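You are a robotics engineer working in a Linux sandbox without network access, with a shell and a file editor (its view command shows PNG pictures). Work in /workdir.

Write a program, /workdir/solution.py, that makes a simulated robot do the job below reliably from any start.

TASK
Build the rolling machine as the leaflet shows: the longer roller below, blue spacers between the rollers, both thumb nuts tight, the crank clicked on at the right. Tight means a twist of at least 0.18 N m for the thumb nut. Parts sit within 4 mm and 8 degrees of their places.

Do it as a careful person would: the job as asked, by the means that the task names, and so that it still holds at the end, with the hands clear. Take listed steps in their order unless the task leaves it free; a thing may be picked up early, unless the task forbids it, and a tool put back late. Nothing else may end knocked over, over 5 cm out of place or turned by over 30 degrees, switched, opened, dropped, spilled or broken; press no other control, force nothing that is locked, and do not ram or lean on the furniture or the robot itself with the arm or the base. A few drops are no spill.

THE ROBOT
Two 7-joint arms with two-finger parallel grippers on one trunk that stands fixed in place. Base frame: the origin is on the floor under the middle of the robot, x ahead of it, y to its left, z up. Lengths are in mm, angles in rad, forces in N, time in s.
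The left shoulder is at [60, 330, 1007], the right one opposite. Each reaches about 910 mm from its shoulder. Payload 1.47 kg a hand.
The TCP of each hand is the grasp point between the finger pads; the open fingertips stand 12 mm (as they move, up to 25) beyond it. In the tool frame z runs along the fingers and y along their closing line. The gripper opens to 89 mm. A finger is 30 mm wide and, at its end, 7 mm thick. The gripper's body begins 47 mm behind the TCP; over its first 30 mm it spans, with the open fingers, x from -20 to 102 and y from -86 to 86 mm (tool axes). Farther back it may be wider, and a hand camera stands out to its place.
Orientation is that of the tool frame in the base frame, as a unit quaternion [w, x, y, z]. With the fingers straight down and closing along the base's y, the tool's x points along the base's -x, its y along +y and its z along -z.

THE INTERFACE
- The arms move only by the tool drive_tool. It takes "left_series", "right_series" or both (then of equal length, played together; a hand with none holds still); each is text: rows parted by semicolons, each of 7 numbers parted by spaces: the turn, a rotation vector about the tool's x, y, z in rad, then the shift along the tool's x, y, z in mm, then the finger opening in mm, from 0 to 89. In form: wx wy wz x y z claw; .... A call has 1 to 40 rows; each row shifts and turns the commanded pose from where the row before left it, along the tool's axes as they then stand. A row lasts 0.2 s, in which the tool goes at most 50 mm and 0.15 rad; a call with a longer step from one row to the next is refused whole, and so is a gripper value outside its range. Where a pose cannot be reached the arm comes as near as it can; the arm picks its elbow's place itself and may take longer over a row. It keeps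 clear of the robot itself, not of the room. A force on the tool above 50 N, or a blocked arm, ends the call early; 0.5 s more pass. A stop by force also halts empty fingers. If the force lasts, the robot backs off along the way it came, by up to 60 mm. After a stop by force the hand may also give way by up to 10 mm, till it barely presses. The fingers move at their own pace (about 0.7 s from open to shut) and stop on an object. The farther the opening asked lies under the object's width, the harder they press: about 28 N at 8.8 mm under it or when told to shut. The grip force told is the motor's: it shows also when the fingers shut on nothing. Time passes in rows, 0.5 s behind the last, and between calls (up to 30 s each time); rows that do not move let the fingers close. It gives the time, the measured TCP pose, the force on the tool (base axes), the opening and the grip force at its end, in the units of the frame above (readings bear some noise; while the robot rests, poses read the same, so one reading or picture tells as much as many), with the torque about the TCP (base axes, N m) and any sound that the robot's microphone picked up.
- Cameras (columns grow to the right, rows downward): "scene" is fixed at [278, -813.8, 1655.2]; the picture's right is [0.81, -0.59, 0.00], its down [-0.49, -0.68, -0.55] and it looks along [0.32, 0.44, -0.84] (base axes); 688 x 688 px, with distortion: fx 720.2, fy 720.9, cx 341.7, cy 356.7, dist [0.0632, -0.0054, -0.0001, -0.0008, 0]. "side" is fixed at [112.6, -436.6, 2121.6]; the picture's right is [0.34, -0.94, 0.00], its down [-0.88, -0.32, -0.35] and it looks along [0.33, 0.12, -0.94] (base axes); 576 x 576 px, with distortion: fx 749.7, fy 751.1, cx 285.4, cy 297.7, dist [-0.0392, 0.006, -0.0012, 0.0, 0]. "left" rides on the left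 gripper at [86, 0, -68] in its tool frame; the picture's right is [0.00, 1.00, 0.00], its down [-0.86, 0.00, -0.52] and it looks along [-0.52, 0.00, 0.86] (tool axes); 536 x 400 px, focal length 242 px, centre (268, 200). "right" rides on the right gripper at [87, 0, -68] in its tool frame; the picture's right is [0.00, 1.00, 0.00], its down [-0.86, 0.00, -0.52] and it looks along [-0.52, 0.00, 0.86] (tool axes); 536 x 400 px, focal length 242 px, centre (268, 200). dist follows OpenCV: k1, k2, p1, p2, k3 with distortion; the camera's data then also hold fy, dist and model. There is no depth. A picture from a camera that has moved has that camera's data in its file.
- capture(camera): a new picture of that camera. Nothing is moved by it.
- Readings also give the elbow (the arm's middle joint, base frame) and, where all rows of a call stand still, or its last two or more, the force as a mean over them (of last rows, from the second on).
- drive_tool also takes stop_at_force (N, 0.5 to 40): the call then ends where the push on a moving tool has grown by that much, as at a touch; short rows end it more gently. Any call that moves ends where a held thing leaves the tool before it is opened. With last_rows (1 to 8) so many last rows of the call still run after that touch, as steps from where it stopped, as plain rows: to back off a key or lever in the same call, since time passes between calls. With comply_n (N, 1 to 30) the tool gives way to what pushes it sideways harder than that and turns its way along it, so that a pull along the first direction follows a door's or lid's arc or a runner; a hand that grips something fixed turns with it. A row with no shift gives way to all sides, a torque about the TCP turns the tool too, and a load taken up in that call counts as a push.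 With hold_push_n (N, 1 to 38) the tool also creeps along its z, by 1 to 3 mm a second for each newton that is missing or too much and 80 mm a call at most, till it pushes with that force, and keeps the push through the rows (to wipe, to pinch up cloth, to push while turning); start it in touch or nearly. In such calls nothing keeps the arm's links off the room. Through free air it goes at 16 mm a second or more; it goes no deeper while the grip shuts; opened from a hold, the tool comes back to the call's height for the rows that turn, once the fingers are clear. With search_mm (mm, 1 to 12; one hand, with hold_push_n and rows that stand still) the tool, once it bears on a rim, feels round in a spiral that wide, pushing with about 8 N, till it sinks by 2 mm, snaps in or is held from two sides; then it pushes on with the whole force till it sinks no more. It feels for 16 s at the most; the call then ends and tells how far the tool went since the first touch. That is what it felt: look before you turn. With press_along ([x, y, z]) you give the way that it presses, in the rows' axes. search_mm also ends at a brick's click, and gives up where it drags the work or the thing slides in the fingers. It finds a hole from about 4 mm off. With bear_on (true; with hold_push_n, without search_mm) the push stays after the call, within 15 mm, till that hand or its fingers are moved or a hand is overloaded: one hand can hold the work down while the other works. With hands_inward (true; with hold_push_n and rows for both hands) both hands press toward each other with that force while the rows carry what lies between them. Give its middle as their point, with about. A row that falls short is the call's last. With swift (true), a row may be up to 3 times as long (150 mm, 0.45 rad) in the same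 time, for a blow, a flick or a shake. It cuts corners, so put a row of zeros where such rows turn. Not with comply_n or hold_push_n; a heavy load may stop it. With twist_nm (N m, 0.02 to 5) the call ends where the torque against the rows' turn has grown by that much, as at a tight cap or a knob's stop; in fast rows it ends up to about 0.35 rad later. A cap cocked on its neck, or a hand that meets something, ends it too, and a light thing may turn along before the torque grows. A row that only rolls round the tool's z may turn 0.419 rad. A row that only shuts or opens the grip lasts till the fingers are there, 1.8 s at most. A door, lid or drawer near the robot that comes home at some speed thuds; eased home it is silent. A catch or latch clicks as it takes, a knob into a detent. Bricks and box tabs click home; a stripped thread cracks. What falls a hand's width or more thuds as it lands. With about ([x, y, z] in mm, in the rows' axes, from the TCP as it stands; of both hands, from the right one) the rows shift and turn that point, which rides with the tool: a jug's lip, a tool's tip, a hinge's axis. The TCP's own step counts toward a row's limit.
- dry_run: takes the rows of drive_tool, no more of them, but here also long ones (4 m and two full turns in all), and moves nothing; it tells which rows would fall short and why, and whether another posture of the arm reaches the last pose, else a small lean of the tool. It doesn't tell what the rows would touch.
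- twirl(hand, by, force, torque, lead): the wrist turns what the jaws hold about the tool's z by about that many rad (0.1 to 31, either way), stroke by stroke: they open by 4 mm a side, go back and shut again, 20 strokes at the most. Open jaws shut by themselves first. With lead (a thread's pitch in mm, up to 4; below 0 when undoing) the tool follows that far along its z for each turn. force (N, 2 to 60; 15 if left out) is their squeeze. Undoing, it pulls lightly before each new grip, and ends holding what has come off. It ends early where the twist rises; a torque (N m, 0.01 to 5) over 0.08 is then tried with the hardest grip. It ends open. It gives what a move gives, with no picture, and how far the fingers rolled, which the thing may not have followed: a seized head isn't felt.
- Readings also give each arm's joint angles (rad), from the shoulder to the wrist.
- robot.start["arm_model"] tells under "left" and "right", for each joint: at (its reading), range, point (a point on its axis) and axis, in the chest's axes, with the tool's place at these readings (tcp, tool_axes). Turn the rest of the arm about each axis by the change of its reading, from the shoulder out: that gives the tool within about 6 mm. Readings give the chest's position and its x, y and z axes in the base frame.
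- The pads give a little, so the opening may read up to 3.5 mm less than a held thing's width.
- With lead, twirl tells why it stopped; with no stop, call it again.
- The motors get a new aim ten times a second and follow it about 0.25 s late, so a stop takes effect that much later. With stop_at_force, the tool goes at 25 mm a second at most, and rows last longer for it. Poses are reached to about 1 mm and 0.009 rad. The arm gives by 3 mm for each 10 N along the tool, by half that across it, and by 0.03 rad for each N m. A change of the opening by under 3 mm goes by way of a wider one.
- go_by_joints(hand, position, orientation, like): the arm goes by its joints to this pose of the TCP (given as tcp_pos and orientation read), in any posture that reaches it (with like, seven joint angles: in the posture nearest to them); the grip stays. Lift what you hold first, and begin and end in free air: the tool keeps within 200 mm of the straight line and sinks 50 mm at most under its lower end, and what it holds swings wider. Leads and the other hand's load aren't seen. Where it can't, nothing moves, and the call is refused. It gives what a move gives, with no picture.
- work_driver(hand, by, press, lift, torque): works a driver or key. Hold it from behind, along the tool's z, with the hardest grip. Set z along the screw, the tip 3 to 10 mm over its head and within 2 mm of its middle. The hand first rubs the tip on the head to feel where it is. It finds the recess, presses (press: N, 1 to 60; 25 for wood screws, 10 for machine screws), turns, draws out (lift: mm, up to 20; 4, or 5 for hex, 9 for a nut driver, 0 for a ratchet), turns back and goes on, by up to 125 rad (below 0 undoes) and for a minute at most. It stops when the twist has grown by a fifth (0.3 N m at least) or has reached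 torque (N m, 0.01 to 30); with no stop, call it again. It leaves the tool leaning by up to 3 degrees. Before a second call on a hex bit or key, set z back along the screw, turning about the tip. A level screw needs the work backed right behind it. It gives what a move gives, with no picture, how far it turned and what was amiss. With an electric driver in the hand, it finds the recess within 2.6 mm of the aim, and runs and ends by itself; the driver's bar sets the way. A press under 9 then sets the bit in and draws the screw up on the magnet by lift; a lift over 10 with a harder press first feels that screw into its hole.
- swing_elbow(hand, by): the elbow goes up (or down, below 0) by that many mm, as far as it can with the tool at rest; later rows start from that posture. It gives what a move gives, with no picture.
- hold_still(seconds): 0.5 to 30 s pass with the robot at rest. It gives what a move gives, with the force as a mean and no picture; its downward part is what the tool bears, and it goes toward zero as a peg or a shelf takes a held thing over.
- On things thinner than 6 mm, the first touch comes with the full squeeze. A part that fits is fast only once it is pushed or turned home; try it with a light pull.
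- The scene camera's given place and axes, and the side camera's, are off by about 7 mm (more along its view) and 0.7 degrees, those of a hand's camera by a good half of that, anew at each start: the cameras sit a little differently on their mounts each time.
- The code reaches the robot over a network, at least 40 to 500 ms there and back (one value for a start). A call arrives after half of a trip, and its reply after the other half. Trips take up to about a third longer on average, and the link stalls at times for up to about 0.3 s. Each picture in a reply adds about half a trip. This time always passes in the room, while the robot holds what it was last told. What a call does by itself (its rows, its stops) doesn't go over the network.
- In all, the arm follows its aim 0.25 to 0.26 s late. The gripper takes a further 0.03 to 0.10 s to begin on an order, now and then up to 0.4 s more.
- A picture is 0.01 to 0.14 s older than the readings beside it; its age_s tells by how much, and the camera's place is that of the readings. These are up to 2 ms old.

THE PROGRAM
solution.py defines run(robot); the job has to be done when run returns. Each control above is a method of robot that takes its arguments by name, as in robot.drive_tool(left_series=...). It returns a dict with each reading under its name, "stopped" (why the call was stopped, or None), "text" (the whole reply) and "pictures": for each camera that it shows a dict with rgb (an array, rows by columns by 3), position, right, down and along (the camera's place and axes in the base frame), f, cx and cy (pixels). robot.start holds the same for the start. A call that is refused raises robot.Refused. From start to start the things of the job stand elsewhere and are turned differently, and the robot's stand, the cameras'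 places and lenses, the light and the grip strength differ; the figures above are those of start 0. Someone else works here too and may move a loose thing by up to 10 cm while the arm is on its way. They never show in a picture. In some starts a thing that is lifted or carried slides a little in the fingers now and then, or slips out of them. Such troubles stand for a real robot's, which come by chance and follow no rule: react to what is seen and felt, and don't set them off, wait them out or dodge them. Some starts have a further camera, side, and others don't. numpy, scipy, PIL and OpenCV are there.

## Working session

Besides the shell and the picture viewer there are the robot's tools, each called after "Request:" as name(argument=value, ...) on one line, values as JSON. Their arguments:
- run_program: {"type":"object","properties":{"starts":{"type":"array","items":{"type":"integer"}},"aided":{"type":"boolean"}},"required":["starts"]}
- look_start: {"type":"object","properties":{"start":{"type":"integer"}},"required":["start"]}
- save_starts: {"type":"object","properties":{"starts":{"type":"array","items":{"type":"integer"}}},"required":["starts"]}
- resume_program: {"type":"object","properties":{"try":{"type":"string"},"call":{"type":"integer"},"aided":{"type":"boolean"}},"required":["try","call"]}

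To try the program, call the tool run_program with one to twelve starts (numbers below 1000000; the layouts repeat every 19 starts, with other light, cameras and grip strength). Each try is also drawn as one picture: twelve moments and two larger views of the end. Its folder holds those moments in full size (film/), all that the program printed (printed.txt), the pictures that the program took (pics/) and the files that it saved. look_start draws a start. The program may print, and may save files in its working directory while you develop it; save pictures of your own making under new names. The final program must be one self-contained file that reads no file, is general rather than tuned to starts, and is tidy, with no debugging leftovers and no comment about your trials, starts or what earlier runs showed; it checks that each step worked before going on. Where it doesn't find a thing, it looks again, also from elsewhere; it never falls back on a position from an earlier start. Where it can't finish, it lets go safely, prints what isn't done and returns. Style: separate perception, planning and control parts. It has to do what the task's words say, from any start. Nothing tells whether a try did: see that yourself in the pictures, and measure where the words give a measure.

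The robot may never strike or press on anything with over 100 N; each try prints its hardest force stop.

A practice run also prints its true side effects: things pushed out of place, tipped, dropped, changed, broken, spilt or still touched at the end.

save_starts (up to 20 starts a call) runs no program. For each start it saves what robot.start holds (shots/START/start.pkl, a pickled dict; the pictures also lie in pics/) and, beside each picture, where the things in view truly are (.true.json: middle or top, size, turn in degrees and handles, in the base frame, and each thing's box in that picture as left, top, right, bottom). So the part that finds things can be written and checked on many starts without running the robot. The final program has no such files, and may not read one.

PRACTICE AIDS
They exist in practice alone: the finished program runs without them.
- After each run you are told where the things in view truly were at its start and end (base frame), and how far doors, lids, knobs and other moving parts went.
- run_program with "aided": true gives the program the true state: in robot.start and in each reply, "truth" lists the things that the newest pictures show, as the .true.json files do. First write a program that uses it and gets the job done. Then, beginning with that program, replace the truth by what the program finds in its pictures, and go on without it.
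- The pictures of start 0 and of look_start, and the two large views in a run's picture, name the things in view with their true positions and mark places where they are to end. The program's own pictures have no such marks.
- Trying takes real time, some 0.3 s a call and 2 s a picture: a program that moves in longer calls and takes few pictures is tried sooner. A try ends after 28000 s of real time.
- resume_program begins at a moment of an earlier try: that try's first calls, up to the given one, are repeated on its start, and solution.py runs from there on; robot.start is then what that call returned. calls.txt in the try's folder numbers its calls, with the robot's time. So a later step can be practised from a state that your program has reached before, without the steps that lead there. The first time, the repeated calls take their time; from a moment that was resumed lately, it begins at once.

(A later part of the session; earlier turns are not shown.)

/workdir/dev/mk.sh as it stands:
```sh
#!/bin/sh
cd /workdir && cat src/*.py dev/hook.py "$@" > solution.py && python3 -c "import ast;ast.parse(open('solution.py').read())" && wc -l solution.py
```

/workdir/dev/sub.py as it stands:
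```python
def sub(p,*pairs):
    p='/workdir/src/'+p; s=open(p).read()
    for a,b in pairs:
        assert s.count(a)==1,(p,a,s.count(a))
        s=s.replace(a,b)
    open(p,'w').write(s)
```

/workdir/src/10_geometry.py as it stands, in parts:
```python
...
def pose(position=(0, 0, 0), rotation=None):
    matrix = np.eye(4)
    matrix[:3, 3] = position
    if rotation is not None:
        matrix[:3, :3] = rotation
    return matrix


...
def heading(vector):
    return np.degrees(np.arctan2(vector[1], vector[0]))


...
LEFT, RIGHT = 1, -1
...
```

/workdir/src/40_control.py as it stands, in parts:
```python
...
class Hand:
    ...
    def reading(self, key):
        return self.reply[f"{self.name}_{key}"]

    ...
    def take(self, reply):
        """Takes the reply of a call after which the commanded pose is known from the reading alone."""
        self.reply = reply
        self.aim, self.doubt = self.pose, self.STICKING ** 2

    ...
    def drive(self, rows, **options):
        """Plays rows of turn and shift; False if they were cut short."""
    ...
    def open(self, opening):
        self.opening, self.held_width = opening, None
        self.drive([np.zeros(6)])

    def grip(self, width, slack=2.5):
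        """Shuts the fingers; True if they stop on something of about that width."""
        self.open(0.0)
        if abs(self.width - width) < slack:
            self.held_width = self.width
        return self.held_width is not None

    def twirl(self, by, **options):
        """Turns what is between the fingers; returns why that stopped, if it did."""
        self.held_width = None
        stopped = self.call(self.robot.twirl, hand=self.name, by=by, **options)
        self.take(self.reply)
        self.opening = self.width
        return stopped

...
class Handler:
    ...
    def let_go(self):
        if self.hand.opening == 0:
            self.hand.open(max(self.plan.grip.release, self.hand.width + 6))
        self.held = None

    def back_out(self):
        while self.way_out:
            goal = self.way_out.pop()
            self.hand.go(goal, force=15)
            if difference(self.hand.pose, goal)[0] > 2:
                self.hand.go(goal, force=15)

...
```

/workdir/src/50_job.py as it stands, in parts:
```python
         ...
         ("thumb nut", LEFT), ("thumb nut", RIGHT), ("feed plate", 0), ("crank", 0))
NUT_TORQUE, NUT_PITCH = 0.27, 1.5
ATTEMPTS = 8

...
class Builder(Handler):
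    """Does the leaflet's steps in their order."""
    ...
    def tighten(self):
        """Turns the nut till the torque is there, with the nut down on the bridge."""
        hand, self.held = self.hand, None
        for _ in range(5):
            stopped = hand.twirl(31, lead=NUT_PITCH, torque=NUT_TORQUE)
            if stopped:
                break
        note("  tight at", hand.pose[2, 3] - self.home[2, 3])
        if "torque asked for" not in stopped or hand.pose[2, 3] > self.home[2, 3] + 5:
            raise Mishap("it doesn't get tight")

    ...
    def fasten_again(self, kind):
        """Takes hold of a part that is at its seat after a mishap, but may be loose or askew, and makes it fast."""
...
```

```bash
cd /workdir && ls runs | tail -3 && grep -h "twirl" runs/023_start26/log.txt runs/023_start29/log.txt | sed -E 's/ +/ /g' | cut -c1-330; grep -vE "^ +#|SHOW" runs/023_start29/log.txt | grep -E "MISHAP|tight"; grep -i -n "twirl" runs/023_start29/calls.txt | cut -c1-250
```

```text
022_start3
023_start26
023_start29
 #253 twirl 1 {'by': 31, 'lead': 1.5, 'torque': 0.27} t 583.90 (578.90 -167.30 907.30) F (0.00 0.20 -0.20) M (-0.02 0.03 0.02) w 41.10 0.10 q [ 0.5 0.3 -0.2 1.8 0.1 1. 2.7] {'fingers rolled': 18.675, 'strokes': 7}
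 #254 twirl 1 {'by': 31, 'lead': 1.5, 'torque': 0.27} t 643.30 (579.70 -167.00 904.40) F (1.20 -1.10 0.20) M (-0.01 -0.02 0.03) w 41.10 0.20 q [ 0.5 0.3 -0.2 1.8 0.1 1. 2.7] {'fingers rolled': 15.708, 'strokes': 6}
 #255 twirl 1 {'by': 31, 'lead': 1.5, 'torque': 0.27} t 676.60 (579.40 -167.10 904.20) F (0.00 -0.70 0.40) M (-0.04 -0.03 0.02) w 41.10 0.00 q [ 0.1 0.3 0.2 1.8 -0.1 1. -0.6] the twist at the wrist rose to the torque asked for {'fingers rolled': 3.63, 'strokes': 4}
 #281 twirl 1 {'by': 31, 'lead': 1.5, 'torque': 0.27} t 800.30 (541.60 -332.90 906.50) F (-0.20 0.10 -0.50) M (0.04 -0.01 -0.01) w 41.10 0.00 q [ 0.1 0.1 -0.1 2.1 0. 1. 2.6] {'fingers rolled': 18.326, 'strokes': 7}
 #282 twirl 1 {'by': 31, 'lead': 1.5, 'torque': 0.27} t 861.10 (541.40 -332.90 902.80) F (-0.30 0.20 -0.30) M (0.02 0.02 -0.01) w 41.10 0.10 q [ 0.1 0.1 -0.2 2.1 0. 1. 2.6] {'fingers rolled': 15.708, 'strokes': 6}
 #283 twirl 1 {'by': 31, 'lead': 1.5, 'torque': 0.27} t 895.10 (541.40 -333.10 901.80) F (0.70 -0.20 -0.30) M (0.00 -0.01 0.03) w 41.10 0.00 q [-0. 0.1 0. 2.1 -0. 1. -0.1] the twist at the wrist rose to the torque asked for {'fingers rolled': 4.084, 'strokes': 4}
 #356 twirl 1 {'by': 31, 'lead': 1.5, 'torque': 0.2} t 1052.10 (579.90 -166.50 902.90) F (0.00 -0.10 0.70) M (0.03 0.02 0.00) w 41.20 0.00 q [ 0.1 0.3 0.2 1.8 -0.1 1. -0.1] the twist at the wrist rose to the torque asked for {'fingers rolled': 0.035, 'strokes': 2}
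 #363 twirl 1 {'by': 31, 'lead': 1.5, 'torque': 0.2} t 1080.50 (541.30 -332.90 902.20) F (0.10 0.10 -0.10) M (0.01 0.02 -0.03) w 41.60 0.00 q [-0.1 0.1 0.1 2.1 -0. 0.9 0.1] the twist at the wrist rose to the torque asked for {'fingers rolled': 0.017, 'strokes': 2}
 #237 twirl 1 {'by': 31, 'lead': 1.5, 'torque': 0.27} t 509.90 (579.10 -266.70 906.90) F (-0.30 -0.70 0.90) M (0.00 -0.02 -0.01) w 41.60 0.10 q [ 0.2 0.2 -0.1 1.9 0. 1. 2.6] {'fingers rolled': 18.151, 'strokes': 7}
 #238 twirl 1 {'by': 31, 'lead': 1.5, 'torque': 0.27} t 569.20 (579.10 -267.10 904.10) F (0.10 0.00 0.70) M (0.01 -0.03 0.01) w 41.30 0.10 q [ 0.3 0.2 -0.2 1.9 0.1 1. 2.7] {'fingers rolled': 15.882, 'strokes': 6}
 #239 twirl 1 {'by': 31, 'lead': 1.5, 'torque': 0.27} t 603.20 (578.80 -266.80 903.60) F (0.70 0.00 -0.10) M (0.00 -0.01 -0.01) w 41.30 0.10 q [ 0.1 0.2 0. 1.9 -0. 1. 0.4] the twist at the wrist rose to the torque asked for {'fingers rolled': 4.538, 'strokes': 4}
 #261 twirl 1 {'by': 31, 'lead': 1.5, 'torque': 0.27} t 704.20 (541.40 -433.40 907.20) F (-0.30 0.70 -0.10) M (0.00 0.01 0.00) w 41.50 0.10 q [ 0. 0.2 -0.3 2. 0.1 1. 2.7] {'fingers rolled': 18.675, 'strokes': 7}
 #262 twirl 1 {'by': 31, 'lead': 1.5, 'torque': 0.27} t 764.00 (541.00 -433.30 905.10) F (1.00 0.30 -0.40) M (-0.02 0.02 -0.01) w 41.50 0.00 q [ 0.1 0.2 -0.3 2. 0.1 1. 2.7] {'fingers rolled': 15.708, 'strokes': 6}
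 #263 twirl 1 {'by': 31, 'lead': 1.5, 'torque': 0.27} t 796.90 (540.70 -433.50 904.90) F (1.10 -0.50 -0.10) M (0.01 0.02 -0.03) w 40.80 0.10 q [-0.2 0.1 -0. 2. 0. 1. -0.8] the twist at the wrist rose to the torque asked for {'fingers rolled': 3.648, 'strokes': 4}
 #337 twirl 1 {'by': 31, 'lead': 1.5, 'torque': 0.2} t 949.00 (578.10 -266.80 900.30) F (-0.20 0.30 0.50) M (0.01 0.00 -0.02) w 42.10 0.10 q [ 0.2 0.2 -0.1 1.9 0. 1. 0.4] the twist at the wrist rose to the torque asked for {'fingers rolled': 0.192, 'strokes': 2}
 #344 twirl 1 {'by': 31, 'lead': 1.5, 'torque': 0.2} t 976.80 (540.70 -433.30 902.30) F (0.00 0.80 0.20) M (0.01 0.00 0.05) w 41.00 0.00 q [ 0. 0.1 -0.2 2.1 0. 0.9 -0.2] the twist at the wrist rose to the torque asked for {'fingers rolled': 0.0, 'strokes': 2}
  tight at 1.20
  tight at 1.20
  tight at -2.10
  tight at -1.40
237:237 509.9 s twirl
238:238 569.2 s twirl
239:239 603.2 s twirl
261:261 704.2 s twirl
262:262 764.0 s twirl
263:263 796.9 s twirl
337:337 949.0 s twirl
344:344 976.8 s twirl
```

```bash
cd /workdir && ls runs/023_start29 | grep -vE "shot|show|state"; ls dev; grep -l "twist_nm" dev/* 2>/dev/null; grep -rh "crack" runs/*/log.txt runs/*/printed.txt 2>/dev/null | cut -c1-200 | head -5
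```

```text
calls.txt
film
film.png
log.txt
pics
printed.txt
solution.py
askew.py
ba.py
cal.pkl
cam.py
crop.py
e1.py
e2.py
e3.py
e4.py
final.py
fit.py
flip.py
hook.py
lg.py
lg.sh
lib0.py
lib1.py
meas.py
mk.sh
mont.py
off.py
recheck.py
res.py
scatter.py
sub.py
t1.py
t10.py
t11.py
t2.py
t20.py
t21.py
t22.py
t23.py
t24.py
t25.py
t26.py
t27.py
t28.py
t29.py
t3.py
t30.py
t31.py
t32.py
t33.py
t34.py
t35.py
t36.py
t37.py
t38.py
t4.py
t40.py
t41.py
t42.py
t43.py
t44.py
t45.py
t46.py
t47.py
t48.py
t49.py
t5.py
t50.py
t51.py
t52.py
t53.py
t54.py
t55.py
t56.py
t57.py
t58.py
t59.py
t6.py
t60.py
t61.py
t62.py
t63.py
t64.py
t65.py
t66.py
t7.py
t8.py
t9.py
x0.npy
x1.py
x2.py
x3.py
x4.py
x5.py
x_fp.py
x_grip.py
x_res.py
x_setup.py
```

```bash
cd /workdir && cat > dev/recheck.py <<'E'

# ---- development only: measures the twist at which the finished nuts turn on ----
_install, _homes = Builder.install, {}
def _inst(self, kind, end):
    _install(self, kind, end); _homes[kind, end] = (self.home, self.plan)
Builder.install = _inst
_b0 = Builder.build
def _yaw(self):
    p = self.hand.pose[:3, 3]
    T = [t for t in self.robot.capture(camera='right')['truth'] if t['name'] == 'thumb nut' and np.linalg.norm(np.array(t['centre'][:2]) - p[:2]) < 20]
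    return T[0]['yaw'] if T else None
def _probe(self):
    hand = self.hand
    y0 = _yaw(self); hand.grip(27.5); h0 = heading(hand.pose[:3, 1]); out = []
    hand.drive([np.zeros(6)] * 4); m0 = hand.reading('torque')[2]
    for k in range(22):
        hand.drive([np.r_[0, 0, 0.007, 0, 0, 0], np.zeros(6), np.zeros(6)])
        m = hand.reading('torque')[2] - m0
        out.append('%.1f:%.2f' % (h0 - heading(hand.pose[:3, 1]), m) + ('(%s)' % _yaw(self) if k % 2 else ''))
        if abs(m) > 0.5: break
    print('nut', y0, ' '.join(out), hand.sounds); hand.take(hand.reply)
def _b1(self):
    _b0(self)
    Builder.tighten = _probe
    for end in (LEFT, RIGHT):
        self.home, self.plan = _homes['thumb nut', end]; self.hand.sounds = ''
        self.fasten_again('thumb nut')
        self.let_go(); self.back_out()
Builder.build = _b1
E
sh dev/mk.sh dev/recheck.py
```

```text
2011 solution.py
```

Request:
run_program(starts=[29,38,39,40], aided=true)

```text
start 29: the program ran to its end; ended at 1043 s after 412 calls; force stops 0; side effects: none; picture: runs/024_start29/film.png
truly, at the start (base frame, mm): drive roller middle [363.0, -144.0, 762.0], turned -172.0 degrees; plain roller middle [431.0, -124.0, 762.0], turned -172.0 degrees; bridge plate middle [509.0, -113.0, 764.0], turned -82.0 degrees; feed plate middle [603.0, -100.0, 768.0], turned -82.0 degrees; gap spacer middle [383.0, -487.0, 747.0], turned -63.0 degrees; pressure block middle [351.0, -300.0, 749.0], turned -158.0 degrees; gap spacer middle [465.0, -652.0, 747.0], turned -112.0 degrees; pressure block middle [422.0, -287.0, 749.0], turned -71.0 degrees; crank middle [734.0, -583.0, 761.0], turned -16.0 degrees; thumb nut middle [469.0, -597.0, 747.0], turned -87.0 degrees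; thumb nut middle [479.0, -529.0, 747.0], turned -94.0 degrees; chimney middle [505.0, 98.0, 771.0], turned -90.0 degrees; parts rack middle [492.0, -116.0, 750.0], turned -82.0 degrees; window panel middle [515.0, 129.0, 767.0], turned -90.0 degrees; picket fence middle [585.0, 116.0, 772.0], turned -90.0 degrees; roof spot middle [420.0, 105.0, 746.0], turned -90.0 degrees
truly, at the end (base frame, mm): drive roller middle [560.0, -358.0, 810.0], turned 180.0 degrees; plain roller middle [560.0, -350.0, 840.0], turned 180.0 degrees; bridge plate middle [560.0, -349.0, 871.0], turned 90.0 degrees; feed plate middle [508.0, -351.0, 826.0], turned -90.0 degrees; gap spacer middle [560.0, -267.0, 825.0], turned -90.0 degrees; pressure block middle [560.0, -267.0, 857.0], turned -90.0 degrees; gap spacer middle [560.0, -433.0, 825.0], turned -90.0 degrees; pressure block middle [560.0, -433.0, 857.0], turned 90.0 degrees; crank middle [558.0, -467.0, 789.0], turned 180.0 degrees; thumb nut middle [579.0, -267.0, 882.0], turned -98.0 degrees; thumb nut middle [541.0, -433.0, 882.0], turned -99.0 degrees; roof spot middle [360.0, 225.0, 746.0], turned -90.0 degrees; roof spot middle [420.0, 225.0, 746.0], turned -90.0 degrees; door panel middle [515.0, 229.0, 776.0], turned -90.0 degrees; roof spot middle [360.0, 165.0, 746.0], turned -90.0 degrees; roof spot middle [420.0, 165.0, 746.0], turned -90.0 degrees
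nut -96.0 0.1:0.16 0.3:0.08(-96.0) 0.8:0.07 1.0:0.17(-96.0) 1.4:-0.04 2.1:0.03(-97.0) 2.5:0.04 2.6:-0.02(-97.0) 3.0:0.10 3.8:0.24(-97.0) 4.0:-0.12 4.2:0.08(-97.0) 4.8:0.10 5.0:-0.06(-97.0) 5.5:0.02 5.8:0.20(-98.0) 6.5:0.18 6.8:0.09(-98.0) 7.2:-0.05 7.6:0.13(-98.0) 7.9:0.15 8.3:0.14(-98.0) 
nut -97.0 0.1:0.16 0.3:0.24(-97.0) 0.8:0.10 1.3:0.27(-97.0) 1.8:0.02 2.2:0.06(-98.0) 2.6:0.13 2.9:-0.03(-98.0) 3.3:-0.10 3.7:0.15(-98.0) 4.1:0.18 4.6:0.06(-98.0) 5.0:0.26 5.3:0.14(-99.0) 5.8:-0.10 6.2:0.21(-99.0) 6.7:-0.04 6.9:0.21(-99.0) 7.3:-0.06 7.7:0.07(-99.0) 8.1:0.06 8.6:0.21(-99.0) 
The machine is built.

start 38: the program ran to its end; ended at 1059 s after 450 calls; force stops 0; side effects: none; picture: runs/024_start38/film.png
truly, at the start (base frame, mm): drive roller middle [466.0, -67.0, 762.0], turned 168.0 degrees; plain roller middle [537.0, -72.0, 762.0], turned 168.0 degrees; bridge plate middle [614.0, -89.0, 764.0], turned -102.0 degrees; feed plate middle [707.0, -109.0, 768.0], turned -102.0 degrees; gap spacer middle [472.0, -472.0, 747.0], turned -122.0 degrees; pressure block middle [677.0, -565.0, 749.0], turned 69.0 degrees; gap spacer middle [533.0, -530.0, 747.0], turned -67.0 degrees; pressure block middle [588.0, -504.0, 749.0], turned 180.0 degrees; crank middle [770.0, -568.0, 761.0], turned 136.0 degrees; thumb nut middle [428.0, -659.0, 747.0], turned -89.0 degrees; thumb nut middle [554.0, -575.0, 747.0], turned -61.0 degrees; roof spot middle [410.0, 155.0, 746.0], turned -90.0 degrees; chimney middle [555.0, 148.0, 771.0], turned -90.0 degrees; parts rack middle [597.0, -85.0, 750.0], turned -102.0 degrees; roof spot middle [470.0, 155.0, 746.0], turned -90.0 degrees; window panel middle [565.0, 179.0, 767.0], turned -90.0 degrees
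truly, at the end (base frame, mm): drive roller middle [610.0, -308.0, 810.0], turned 180.0 degrees; plain roller middle [610.0, -300.0, 840.0], turned 0.0 degrees; bridge plate middle [609.0, -301.0, 871.0], turned -90.0 degrees; feed plate middle [557.0, -301.0, 826.0], turned -90.0 degrees; gap spacer middle [610.0, -383.0, 825.0], turned -90.0 degrees; pressure block middle [610.0, -217.0, 856.0], turned 90.0 degrees; gap spacer middle [610.0, -217.0, 825.0], turned -90.0 degrees; pressure block middle [610.0, -383.0, 856.0], turned -90.0 degrees; crank middle [610.0, -417.0, 789.0], turned 178.0 degrees; thumb nut middle [591.0, -383.0, 882.0], turned -90.0 degrees; thumb nut middle [629.0, -217.0, 882.0], turned -67.0 degrees; roof spot middle [410.0, 275.0, 746.0], turned -90.0 degrees; roof spot middle [410.0, 215.0, 746.0], turned -90.0 degrees; roof spot middle [470.0, 275.0, 746.0], turned -90.0 degrees; roof spot middle [470.0, 215.0, 746.0], turned -90.0 degrees; roof spot middle [410.0, 155.0, 746.0], turned -90.0 degrees
nut -65.0 -0.1:-0.18 0.1:0.08(-65.0) 0.5:0.00 0.7:0.02(-65.0) 1.1:0.01 1.9:0.07(-66.0) 2.3:0.06 2.5:0.04(-66.0) 2.9:0.11 3.2:0.03(-66.0) 3.6:0.04 4.4:0.05(-66.0) 4.6:0.10 4.8:-0.06(-67.0) 5.4:0.01 5.8:0.00(-67.0) 6.2:0.03 6.7:-0.08(-67.0) 7.0:0.02 7.3:-0.01(-67.0) 7.9:0.02 8.3:0.11(-67.0) 
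nut -88.0 0.2:0.22 0.6:0.21(-89.0) 0.9:0.17 1.3:0.16(-89.0) 1.6:0.16 2.2:0.21(-89.0) 2.4:0.16 2.9:0.13(-89.0) 3.2:0.19 3.9:0.11(-89.0) 4.2:0.13 4.7:0.24(-89.0) 4.9:0.13 5.4:0.22(-90.0) 5.7:0.17 6.1:0.12(-90.0) 6.5:0.22 6.9:0.16(-90.0) 7.2:0.04 7.6:0.23(-90.0) 8.1:0.14 8.7:0.16(-90.0) 
The machine is built.

start 39: the program ran to its end; ended at 980 s after 457 calls; force stops 0; side effects: none; picture: runs/024_start39/film.png
truly, at the start (base frame, mm): drive roller middle [503.0, -32.0, 762.0], turned 171.0 degrees; plain roller middle [573.0, -34.0, 762.0], turned 171.0 degrees; bridge plate middle [651.0, -47.0, 764.0], turned -99.0 degrees; feed plate middle [745.0, -62.0, 768.0], turned -99.0 degrees; gap spacer middle [462.0, -512.0, 747.0], turned -121.0 degrees; pressure block middle [526.0, -431.0, 749.0], turned 23.0 degrees; gap spacer middle [407.0, -522.0, 747.0], turned -120.0 degrees; pressure block middle [765.0, -356.0, 749.0], turned -143.0 degrees; crank middle [614.0, -555.0, 761.0], turned 139.0 degrees; thumb nut middle [539.0, -478.0, 747.0], turned -73.0 degrees; thumb nut middle [538.0, -602.0, 747.0], turned -175.0 degrees; roof spot middle [410.0, 155.0, 746.0], turned -90.0 degrees; chimney middle [555.0, 148.0, 771.0], turned -90.0 degrees; roof spot middle [470.0, 155.0, 746.0], turned -90.0 degrees; roof spot middle [410.0, 215.0, 746.0], turned -90.0 degrees; window panel middle [565.0, 179.0, 767.0], turned -90.0 degrees
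truly, at the end (base frame, mm): drive roller middle [610.0, -308.0, 810.0], turned 180.0 degrees; plain roller middle [609.0, -299.0, 840.0], turned 0.0 degrees; bridge plate middle [610.0, -300.0, 871.0], turned -90.0 degrees; feed plate middle [557.0, -300.0, 826.0], turned -90.0 degrees; gap spacer middle [610.0, -383.0, 825.0], turned -90.0 degrees; pressure block middle [610.0, -383.0, 857.0], turned 90.0 degrees; gap spacer middle [610.0, -217.0, 825.0], turned -90.0 degrees; pressure block middle [610.0, -217.0, 857.0], turned -90.0 degrees; crank middle [610.0, -417.0, 789.0], turned 180.0 degrees; thumb nut middle [591.0, -383.0, 882.0], turned -80.0 degrees; thumb nut middle [629.0, -217.0, 882.0], turned -175.0 degrees; roof spot middle [410.0, 275.0, 746.0], turned -90.0 degrees; roof spot middle [410.0, 215.0, 746.0], turned -90.0 degrees; roof spot middle [470.0, 275.0, 746.0], turned -90.0 degrees; roof spot middle [470.0, 215.0, 746.0], turned -90.0 degrees; roof spot middle [410.0, 155.0, 746.0], turned -90.0 degrees
nut -175.0 0.3:0.17 0.7:0.12(-175.0) 1.0:-0.02 1.5:0.06(-175.0) 1.9:0.14 2.3:0.10(-175.0) 2.9:0.05 3.2:-0.05(-175.0) 3.7:0.10 4.1:0.12(-176.0) 4.7:0.10 4.7:0.11(-176.0) 5.2:-0.01 5.6:0.07(-176.0) 6.2:0.11 6.2:0.11(-175.0) 6.8:0.09 7.3:-0.04(-175.0) 7.9:0.06 7.9:0.03(-175.0) 8.5:0.18 8.8:0.04(-175.0) 
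nut -74.0 0.1:0.27 0.5:0.16(-75.0) 0.7:0.13 1.5:0.28(-75.0) 1.7:0.05 1.9:0.19(-76.0) 2.6:0.22 2.9:-0.05(-76.0) 3.1:0.19 3.7:0.29(-77.0) 3.9:0.24 4.6:0.24(-78.0) 4.8:0.26 5.2:0.11(-78.0) 5.7:0.11 6.1:0.26(-78.0) 6.2:0.02 7.0:0.19(-79.0) 7.1:0.27 7.3:-0.01(-79.0) 7.9:0.38 8.3:0.38(-80.0) 
The machine is built.

start 40: the program ran to its end; ended at 1028 s after 459 calls; force stops 0; side effects: none; picture: runs/024_start40/film.png
truly, at the start (base frame, mm): drive roller middle [329.0, -52.0, 762.0], turned -167.0 degrees; plain roller middle [395.0, -27.0, 762.0], turned -167.0 degrees; bridge plate middle [472.0, -9.0, 764.0], turned -77.0 degrees; feed plate middle [565.0, 12.0, 768.0], turned -77.0 degrees; gap spacer middle [382.0, -331.0, 747.0], turned -106.0 degrees; pressure block middle [330.0, -258.0, 749.0], turned 68.0 degrees; gap spacer middle [457.0, -400.0, 747.0], turned 37.0 degrees; pressure block middle [383.0, -433.0, 749.0], turned -23.0 degrees; crank middle [521.0, -411.0, 761.0], turned -73.0 degrees; thumb nut middle [313.0, -571.0, 747.0], turned 119.0 degrees; thumb nut middle [454.0, -496.0, 747.0], turned -94.0 degrees; parts rack middle [455.0, -13.0, 750.0], turned -77.0 degrees; chimney middle [455.0, 198.0, 771.0], turned -90.0 degrees; picket fence middle [535.0, 216.0, 772.0], turned -90.0 degrees; little toadstool middle [597.0, 200.0, 773.0], turned -90.0 degrees; window panel middle [465.0, 229.0, 767.0], turned -90.0 degrees
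truly, at the end (base frame, mm): drive roller middle [511.0, -258.0, 810.0], turned -180.0 degrees; plain roller middle [510.0, -249.0, 840.0], turned 0.0 degrees; bridge plate middle [510.0, -249.0, 871.0], turned -90.0 degrees; feed plate middle [458.0, -250.0, 826.0], turned -90.0 degrees; gap spacer middle [510.0, -167.0, 825.0], turned 90.0 degrees; pressure block middle [510.0, -333.0, 856.0], turned 90.0 degrees; gap spacer middle [510.0, -333.0, 825.0], turned -90.0 degrees; pressure block middle [510.0, -167.0, 856.0], turned 90.0 degrees; crank middle [511.0, -367.0, 789.0], turned 2.0 degrees; thumb nut middle [529.0, -167.0, 882.0], turned 145.0 degrees; thumb nut middle [491.0, -333.0, 882.0], turned -137.0 degrees; door panel middle [465.0, 329.0, 776.0], turned -90.0 degrees; roof spot middle [310.0, 325.0, 746.0], turned -90.0 degrees; roof spot middle [310.0, 265.0, 746.0], turned -90.0 degrees; roof spot middle [370.0, 325.0, 746.0], turned -90.0 degrees; roof spot middle [370.0, 265.0, 746.0], turned -90.0 degrees
nut 149.0 0.3:0.25 0.6:0.19(149.0) 0.9:0.31 1.3:0.28(148.0) 1.6:0.31 2.1:0.31(148.0) 2.4:0.31 3.1:0.28(147.0) 3.5:0.32 3.8:0.23(147.0) 4.1:0.24 4.5:0.27(147.0) 4.9:0.27 5.2:0.10(146.0) 5.6:0.23 6.1:0.27(146.0) 6.6:0.22 7.1:0.39(145.0) 7.4:0.14 7.8:0.38(145.0) 8.2:0.17 8.6:0.27(145.0) 
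nut -132.0 0.0:-0.12 0.3:-0.13(-132.0) 0.6:0.13 1.1:0.07(-133.0) 1.5:-0.13 1.6:-0.02(-133.0) 2.3:0.08 2.5:0.03(-134.0) 3.2:0.07 3.3:0.05(-134.0) 4.1:0.16 4.4:-0.05(-135.0) 4.6:0.26 5.2:0.20(-135.0) 5.5:-0.07 6.0:0.26(-136.0) 6.2:-0.01 6.9:0.08(-136.0) 7.1:0.01 7.5:0.10(-137.0) 7.9:0.14 8.3:0.08(-137.0) 
The machine is built.
```

```bash
cd /workdir && cat > dev/stages.py <<'E'

# ---- development only: tightens in stages and records the nut's true angle ----
def _yaw(self):
    p = self.hand.pose[:3, 3]
    T = [t for t in self.robot.capture(camera='right')['truth'] if t['name'] == 'thumb nut' and np.linalg.norm(np.array(t['centre'][:2]) - p[:2]) < 20]
    return (T[0]['yaw'], T[0]['centre'][2]) if T else None
def _stages(self):
    hand, self.held = self.hand, None
    for _ in range(6):
        stopped = hand.twirl(31, lead=NUT_PITCH, torque=0.05)
        if stopped: break
    print('seat', _yaw(self), stopped)
    for torque in (0.05, 0.1, 0.14, 0.18, 0.22, 0.27, 0.27, 0.33, 0.4, 0.5, 0.65):
        hand.sounds = ''
        stopped = hand.twirl(4, lead=NUT_PITCH, torque=torque)
        print(' ', torque, _yaw(self), hand.reply['fingers rolled'], hand.reply['strokes'], '' if 'asked for' in stopped else stopped or 'NO STOP', hand.sounds)
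Builder.tighten = _stages
STEPS = STEPS[:9]
E
sh dev/mk.sh dev/stages.py
```

```text
2000 solution.py
```

Request:
run_program(starts=[29,39], aided=true)

```text
start 29: the program ran to its end; ended at 1233 s after 344 calls; force stops 0; side effects: none; picture: runs/025_start29/film.png
truly, at the start (base frame, mm): drive roller middle [363.0, -144.0, 762.0], turned -172.0 degrees; plain roller middle [431.0, -124.0, 762.0], turned -172.0 degrees; bridge plate middle [509.0, -113.0, 764.0], turned -82.0 degrees; feed plate middle [603.0, -100.0, 768.0], turned -82.0 degrees; gap spacer middle [383.0, -487.0, 747.0], turned -63.0 degrees; pressure block middle [351.0, -300.0, 749.0], turned -158.0 degrees; gap spacer middle [465.0, -652.0, 747.0], turned -112.0 degrees; pressure block middle [422.0, -287.0, 749.0], turned -71.0 degrees; crank middle [734.0, -583.0, 761.0], turned -16.0 degrees; thumb nut middle [469.0, -597.0, 747.0], turned -87.0 degrees; thumb nut middle [479.0, -529.0, 747.0], turned -94.0 degrees; chimney middle [505.0, 98.0, 771.0], turned -90.0 degrees; parts rack middle [492.0, -116.0, 750.0], turned -82.0 degrees; window panel middle [515.0, 129.0, 767.0], turned -90.0 degrees; picket fence middle [585.0, 116.0, 772.0], turned -90.0 degrees; roof spot middle [420.0, 105.0, 746.0], turned -90.0 degrees
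truly, at the end (base frame, mm): drive roller middle [560.0, -360.0, 810.0], turned 180.0 degrees; plain roller middle [560.0, -350.0, 840.0], turned -180.0 degrees; bridge plate middle [560.0, -349.0, 871.0], turned 90.0 degrees; feed plate middle [603.0, -100.0, 768.0], turned -82.0 degrees; gap spacer middle [560.0, -267.0, 825.0], turned -90.0 degrees; pressure block middle [560.0, -267.0, 856.0], turned -90.0 degrees; gap spacer middle [560.0, -433.0, 825.0], turned -90.0 degrees; pressure block middle [560.0, -433.0, 856.0], turned 90.0 degrees; crank middle [734.0, -583.0, 761.0], turned -16.0 degrees; thumb nut middle [579.0, -267.0, 882.0], turned -104.0 degrees; thumb nut middle [541.0, -433.0, 882.0], turned -53.0 degrees; roof spot middle [360.0, 225.0, 746.0], turned -90.0 degrees; roof spot middle [420.0, 225.0, 746.0], turned -90.0 degrees; door panel middle [515.0, 229.0, 776.0], turned -90.0 degrees; roof spot middle [360.0, 165.0, 746.0], turned -90.0 degrees; roof spot middle [420.0, 165.0, 746.0], turned -90.0 degrees
seat (-58.0, 882.0) the twist at the wrist rose to the torque asked for
  0.05 (-59.0, 882.0) 0.0 2  
  0.1 (-61.0, 882.0) 0.035 2  
  0.14 (-71.0, 882.0) 0.035 2  
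  0.18 (-76.0, 882.0) 0.035 2  
  0.22 (-80.0, 882.0) 0.035 2  
  0.27 (-84.0, 882.0) 0.017 2  
  0.27 (-84.0, 882.0) 0.035 2  
  0.33 (-95.0, 882.0) 0.035 2  
  0.4 (-99.0, 882.0) 3.997 3 NO STOP 
  0.5 (-102.0, 882.0) 1.972 5  
  0.65 (-104.0, 882.0) 3.997 3 NO STOP 
The right thumb nut: none is known that can be taken.
seat (-5.0, 882.0) the twist at the wrist rose to the torque asked for
  0.05 (-6.0, 882.0) 0.0 2  
  0.1 (-12.0, 882.0) 0.035 2  
  0.14 (-18.0, 882.0) 0.035 2  
  0.18 (-22.0, 882.0) 0.035 2  
  0.22 (-27.0, 882.0) 0.017 2  
  0.27 (-32.0, 882.0) 0.035 2  
  0.27 (-36.0, 882.0) 0.017 2  
  0.33 (-38.0, 882.0) 0.017 2  
  0.4 (-46.0, 882.0) 0.628 2  
  0.5 (-50.0, 882.0) 3.997 3 NO STOP 
  0.65 (-53.0, 882.0) 3.997 3 NO STOP 
The machine is built.

start 39: the program ran to its end; ended at 1079 s after 311 calls; force stops 0; side effects: none; picture: runs/025_start39/film.png
truly, at the start (base frame, mm): drive roller middle [503.0, -32.0, 762.0], turned 171.0 degrees; plain roller middle [573.0, -34.0, 762.0], turned 171.0 degrees; bridge plate middle [651.0, -47.0, 764.0], turned -99.0 degrees; feed plate middle [745.0, -62.0, 768.0], turned -99.0 degrees; gap spacer middle [462.0, -512.0, 747.0], turned -121.0 degrees; pressure block middle [526.0, -431.0, 749.0], turned 23.0 degrees; gap spacer middle [407.0, -522.0, 747.0], turned -120.0 degrees; pressure block middle [765.0, -356.0, 749.0], turned -143.0 degrees; crank middle [614.0, -555.0, 761.0], turned 139.0 degrees; thumb nut middle [539.0, -478.0, 747.0], turned -73.0 degrees; thumb nut middle [538.0, -602.0, 747.0], turned -175.0 degrees; roof spot middle [410.0, 155.0, 746.0], turned -90.0 degrees; chimney middle [555.0, 148.0, 771.0], turned -90.0 degrees; roof spot middle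 [470.0, 155.0, 746.0], turned -90.0 degrees; roof spot middle [410.0, 215.0, 746.0], turned -90.0 degrees; window panel middle [565.0, 179.0, 767.0], turned -90.0 degrees
truly, at the end (base frame, mm): drive roller middle [611.0, -310.0, 810.0], turned -180.0 degrees; plain roller middle [609.0, -300.0, 840.0], turned 0.0 degrees; bridge plate middle [609.0, -299.0, 871.0], turned -90.0 degrees; feed plate middle [745.0, -63.0, 768.0], turned -99.0 degrees; gap spacer middle [610.0, -383.0, 825.0], turned -90.0 degrees; pressure block middle [610.0, -383.0, 857.0], turned 90.0 degrees; gap spacer middle [610.0, -217.0, 825.0], turned -90.0 degrees; pressure block middle [610.0, -217.0, 857.0], turned -90.0 degrees; crank middle [614.0, -555.0, 761.0], turned 139.0 degrees; thumb nut middle [591.0, -383.0, 882.0], turned -89.0 degrees; thumb nut middle [629.0, -217.0, 882.0], turned 157.0 degrees; roof spot middle [410.0, 275.0, 746.0], turned -90.0 degrees; roof spot middle [410.0, 215.0, 746.0], turned -90.0 degrees; roof spot middle [470.0, 275.0, 746.0], turned -90.0 degrees; roof spot middle [470.0, 215.0, 746.0], turned -90.0 degrees; roof spot middle [410.0, 155.0, 746.0], turned -90.0 degrees
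seat (34.0, 887.0) the twist at the wrist rose to the torque asked for
  0.05 (167.0, 887.0) 3.997 3 NO STOP 
  0.1 (-62.0, 886.0) 3.997 3 NO STOP 
  0.14 (71.0, 885.0) 3.997 2 NO STOP 
  0.18 (-157.0, 885.0) 3.997 3 NO STOP 
  0.22 (-25.0, 884.0) 3.997 3 NO STOP 
  0.27 (108.0, 883.0) 3.997 3 NO STOP 
  0.27 (-118.0, 883.0) 3.997 3 NO STOP 
  0.33 (16.0, 882.0) 3.997 3 NO STOP 
  0.4 (-176.0, 882.0) 2.723 5  
  0.5 (161.0, 882.0) 3.316 4  
  0.65 (156.0, 882.0) 3.997 3 NO STOP 
seat (-37.0, 882.0) the twist at the wrist rose to the torque asked for
  0.05 (-38.0, 882.0) 0.0 2  
  0.1 (-46.0, 882.0) 0.035 2  
  0.14 (-53.0, 882.0) 0.035 2  
  0.18 (-58.0, 882.0) 0.017 2  
  0.22 (-63.0, 882.0) 0.035 2  
  0.27 (-68.0, 882.0) 0.017 2  
  0.27 (-75.0, 882.0) 0.017 2  
  0.33 (-81.0, 882.0) 1.047 4  
  0.4 (-84.0, 882.0) 3.997 3 NO STOP 
  0.5 (-87.0, 882.0) 3.997 4 NO STOP 
  0.65 (-89.0, 882.0) 3.997 5 NO STOP 
The machine is built.
```

```bash
cd /workdir && python3 - <<'E'
import glob,re,numpy as np
out=[];tw=[]
for f in sorted(glob.glob('runs/0[12]*/log.txt')):
    t=open(f).read()
    g=[float(m[2]) for m in re.finditer(r' w ([\d.]+) ([\d.]+) q',t) if 26<float(m[1])<29 and float(m[2])>10]
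    if g: out.append((round(float(np.median(g)),1),f.split('/')[1].split('start')[1]))
    if '025_' in f: continue
    for m in re.finditer(r"twirl 1 \{'by': 31, 'lead': 1.5, 'torque': 0.27\}.*?\] (.*?)\{.*?'fingers rolled': ([-\d.]+), 'strokes': (\d+)",t):
        if m[1].strip(): tw.append((m[1].strip()[:60],float(m[2]),int(m[3])))
print(sorted(set(out)))
from collections import Counter
print(Counter(a for a,_,_ in tw)); print(sorted(round(b,1) for _,b,_ in tw))
E
```

```text
[(19.9, '2'), (20.9, '5'), (21.8, '16'), (21.9, '16'), (21.9, '21'), (21.9, '30'), (22.0, '27'), (22.8, '33'), (22.9, '14'), (23.8, '4'), (23.9, '20'), (23.9, '24'), (24.9, '32'), (25.8, '12'), (25.9, '12'), (26.0, '12'), (26.9, '34'), (27.7, '10'), (27.7, '17'), (27.8, '10'), (27.8, '29'), (27.8, '3'), (27.8, '31'), (27.8, '7'), (27.8, '9'), (27.9, '1'), (27.9, '10'), (27.9, '11'), (27.9, '13'), (27.9, '15'), (27.9, '17'), (27.9, '18'), (27.9, '19'), (27.9, '22'), (27.9, '25'), (27.9, '26'), (27.9, '28'), (27.9, '29'), (27.9, '31'), (27.9, '35'), (27.9, '36'), (27.9, '37'), (27.9, '38'), (27.9, '39'), (27.9, '40'), (27.9, '8'), (27.9, '9'), (28.0, '18'), (28.0, '23'), (28.0, '28'), (28.0, '7')]
Counter({'the twist at the wrist rose to the torque asked for': 101, 'the grip shut on nothing': 1})
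[0.0, 0.0, 0.0, 0.0, 0.0, 0.4, 0.4, 0.4, 0.4, 0.4, 0.4, 0.4, 0.4, 0.4, 0.5, 0.5, 0.5, 0.6, 0.7, 0.7, 0.7, 0.7, 0.7, 0.8, 0.8, 0.8, 1.1, 1.1, 1.5, 1.5, 1.5, 2.4, 2.4, 3.1, 3.2, 3.2, 3.2, 3.2, 3.2, 3.3, 3.3, 3.3, 3.6, 3.6, 3.6, 3.6, 3.6, 3.6, 3.6, 3.6, 3.6, 3.6, 3.6, 3.6, 3.6, 3.6, 3.6, 3.6, 3.6, 3.6, 3.6, 3.6, 3.6, 3.6, 3.6, 3.6, 3.6, 3.6, 3.7, 3.7, 3.8, 3.8, 4.1, 4.1, 4.1, 4.1, 4.1, 4.1, 4.1, 4.1, 4.1, 4.1, 4.1, 4.1, 4.1, 4.1, 4.1, 4.1, 4.1, 4.1, 4.2, 4.3, 4.5, 4.5, 5.8, 6.3, 6.4, 6.8, 6.8, 6.8, 8.6, 18.0]
```

```bash
cd /workdir && python3 - <<'E'
import sys; sys.path.insert(0,'dev')
from sub import sub
sub('50_job.py',
('''NUT_TORQUE, NUT_PITCH = 0.27, 1.5
''','''NUT_PITCH = 1.5
NUT_TORQUES = (0.27, 0.27, 0.27, 0.27, 0.24, 0.22)      # N m, call by call; a weak grip may slip before the first
'''),
('''        for _ in range(5):
            stopped = hand.twirl(31, lead=NUT_PITCH, torque=NUT_TORQUE)
''','''        for torque in NUT_TORQUES:
            stopped = hand.twirl(31, lead=NUT_PITCH, torque=torque)
'''))
E
cat > dev/stages.py <<'E'

# ---- development only: records the nut's true angle at its seat and after the usual tightening ----
def _yaw(self):
    p = self.hand.pose[:3, 3]
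    T = [t for t in self.robot.capture(camera='right')['truth'] if t['name'] == 'thumb nut' and np.linalg.norm(np.array(t['centre'][:2]) - p[:2]) < 20]
    return (T[0]['yaw'], T[0]['centre'][2]) if T else None
_tighten = Builder.tighten
def _stages(self):
    hand, self.held = self.hand, None
    for _ in range(8):
        stopped = hand.twirl(31, lead=NUT_PITCH, torque=0.05)
        if stopped and _yaw(self)[1] < 882.5: break
    print('seat', _yaw(self), stopped)
    _tighten(self)
    print('  tightened', _yaw(self), hand.reply['fingers rolled'], hand.reply['strokes'], hand.reply['stopped'])
    for torque in (0.2, 0.27):
        stopped = hand.twirl(4, lead=NUT_PITCH, torque=torque)
        print(' ', torque, _yaw(self), hand.reply['fingers rolled'], hand.reply['strokes'], '' if 'asked for' in stopped else stopped or 'NO STOP', hand.sounds)
Builder.tighten = _stages
STEPS = STEPS[:9]
E
sh dev/mk.sh dev/stages.py
```

```text
2003 solution.py
```

Request:
run_program(starts=[2,5], aided=true)

```text
start 2: the program ran to its end; ended at 980 s after 329 calls; force stops 0; side effects: none; picture: runs/026_start2/film.png
truly, at the start (base frame, mm): drive roller middle [329.0, -52.0, 762.0], turned -167.0 degrees; plain roller middle [395.0, -27.0, 762.0], turned -167.0 degrees; bridge plate middle [472.0, -10.0, 764.0], turned -77.0 degrees; feed plate middle [565.0, 12.0, 768.0], turned -77.0 degrees; gap spacer middle [382.0, -332.0, 747.0], turned -106.0 degrees; pressure block middle [330.0, -258.0, 749.0], turned 68.0 degrees; gap spacer middle [457.0, -400.0, 747.0], turned 37.0 degrees; pressure block middle [383.0, -433.0, 749.0], turned -23.0 degrees; crank middle [521.0, -412.0, 761.0], turned -73.0 degrees; thumb nut middle [313.0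, -571.0, 747.0], turned 119.0 degrees; thumb nut middle [454.0, -496.0, 747.0], turned -94.0 degrees; parts rack middle [455.0, -14.0, 750.0], turned -77.0 degrees; chimney middle [455.0, 198.0, 771.0], turned -90.0 degrees; roof spot middle [370.0, 205.0, 746.0], turned -90.0 degrees; window panel middle [465.0, 229.0, 767.0], turned -90.0 degrees; roof spot middle [310.0, 205.0, 746.0], turned -90.0 degrees
truly, at the end (base frame, mm): drive roller middle [510.0, -261.0, 810.0], turned 180.0 degrees; plain roller middle [510.0, -249.0, 840.0], turned 0.0 degrees; bridge plate middle [510.0, -251.0, 871.0], turned -90.0 degrees; feed plate middle [566.0, 12.0, 768.0], turned -77.0 degrees; gap spacer middle [510.0, -167.0, 825.0], turned 90.0 degrees; pressure block middle [510.0, -167.0, 856.0], turned 89.0 degrees; gap spacer middle [510.0, -333.0, 825.0], turned 90.0 degrees; pressure block middle [510.0, -333.0, 856.0], turned 91.0 degrees; crank middle [521.0, -412.0, 761.0], turned -73.0 degrees; thumb nut middle [529.0, -167.0, 882.0], turned 145.0 degrees; thumb nut middle [491.0, -333.0, 882.0], turned -99.0 degrees; door panel middle [465.0, 329.0, 776.0], turned -90.0 degrees; roof spot middle [310.0, 325.0, 746.0], turned -90.0 degrees; roof spot middle [310.0, 265.0, 746.0], turned -90.0 degrees; roof spot middle [370.0, 325.0, 746.0], turned -90.0 degrees; roof spot middle [370.0, 265.0, 746.0], turned -90.0 degrees
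seat (-179.0, 882.0) the twist at the wrist rose to the torque asked for
  tightened (149.0, 882.0) 0.367 2 the twist at the wrist rose to the torque asked for
  0.2 (148.0, 882.0) 0.035 2  
  0.27 (145.0, 882.0) 2.67 4  
seat (-60.0, 882.0) the twist at the wrist rose to the torque asked for
  tightened (-92.0, 882.0) 0.471 2 the twist at the wrist rose to the torque asked for
  0.2 (-93.0, 882.0) 0.017 2  
  0.27 (-99.0, 882.0) 3.019 5  
The machine is built.

start 5: the program ran to its end; ended at 1031 s after 332 calls; force stops 0; side effects: none; picture: runs/026_start5/film.png
truly, at the start (base frame, mm): drive roller middle [487.0, -126.0, 762.0], turned -163.0 degrees; plain roller middle [551.0, -96.0, 762.0], turned -163.0 degrees; bridge plate middle [627.0, -73.0, 764.0], turned -73.0 degrees; feed plate middle [718.0, -45.0, 768.0], turned -73.0 degrees; gap spacer middle [388.0, -456.0, 747.0], turned -88.0 degrees; pressure block middle [759.0, -375.0, 749.0], turned 61.0 degrees; gap spacer middle [512.0, -520.0, 747.0], turned 120.0 degrees; pressure block middle [515.0, -562.0, 749.0], turned -91.0 degrees; crank middle [664.0, -508.0, 761.0], turned -117.0 degrees; thumb nut middle [406.0, -625.0, 747.0], turned -98.0 degrees; thumb nut middle [486.0, -622.0, 747.0], turned -75.0 degrees
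truly, at the end (base frame, mm): drive roller middle [610.0, -310.0, 810.0], turned 180.0 degrees; plain roller middle [610.0, -300.0, 840.0], turned 180.0 degrees; bridge plate middle [610.0, -301.0, 871.0], turned -90.0 degrees; feed plate middle [717.0, -45.0, 768.0], turned -73.0 degrees; gap spacer middle [610.0, -217.0, 825.0], turned -90.0 degrees; pressure block middle [610.0, -383.0, 857.0], turned -90.0 degrees; gap spacer middle [610.0, -383.0, 825.0], turned 89.0 degrees; pressure block middle [610.0, -217.0, 856.0], turned -90.0 degrees; crank middle [664.0, -508.0, 761.0], turned -117.0 degrees; thumb nut middle [629.0, -217.0, 882.0], turned -103.0 degrees; thumb nut middle [591.0, -383.0, 882.0], turned -69.0 degrees; roof spot middle [410.0, 275.0, 746.0], turned -90.0 degrees; roof spot middle [410.0, 215.0, 746.0], turned -90.0 degrees; roof spot middle [470.0, 275.0, 746.0], turned -90.0 degrees; roof spot middle [470.0, 215.0, 746.0], turned -90.0 degrees; roof spot middle [410.0, 155.0, 746.0], turned -90.0 degrees
seat (-67.0, 882.0) the twist at the wrist rose to the torque asked for
  tightened (-98.0, 882.0) 0.471 2 the twist at the wrist rose to the torque asked for
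  0.2 (-100.0, 882.0) 0.017 2  
  0.27 (-104.0, 882.0) 2.199 4  
The right thumb nut: it slipped out of the fingers.
seat (-31.0, 882.0) the twist at the wrist rose to the torque asked for
  tightened (-62.0, 882.0) 0.367 2 the twist at the wrist rose to the torque asked for
  0.2 (-66.0, 882.0) 0.017 2  
  0.27 (-69.0, 882.0) 0.017 2  
The machine is built.
```

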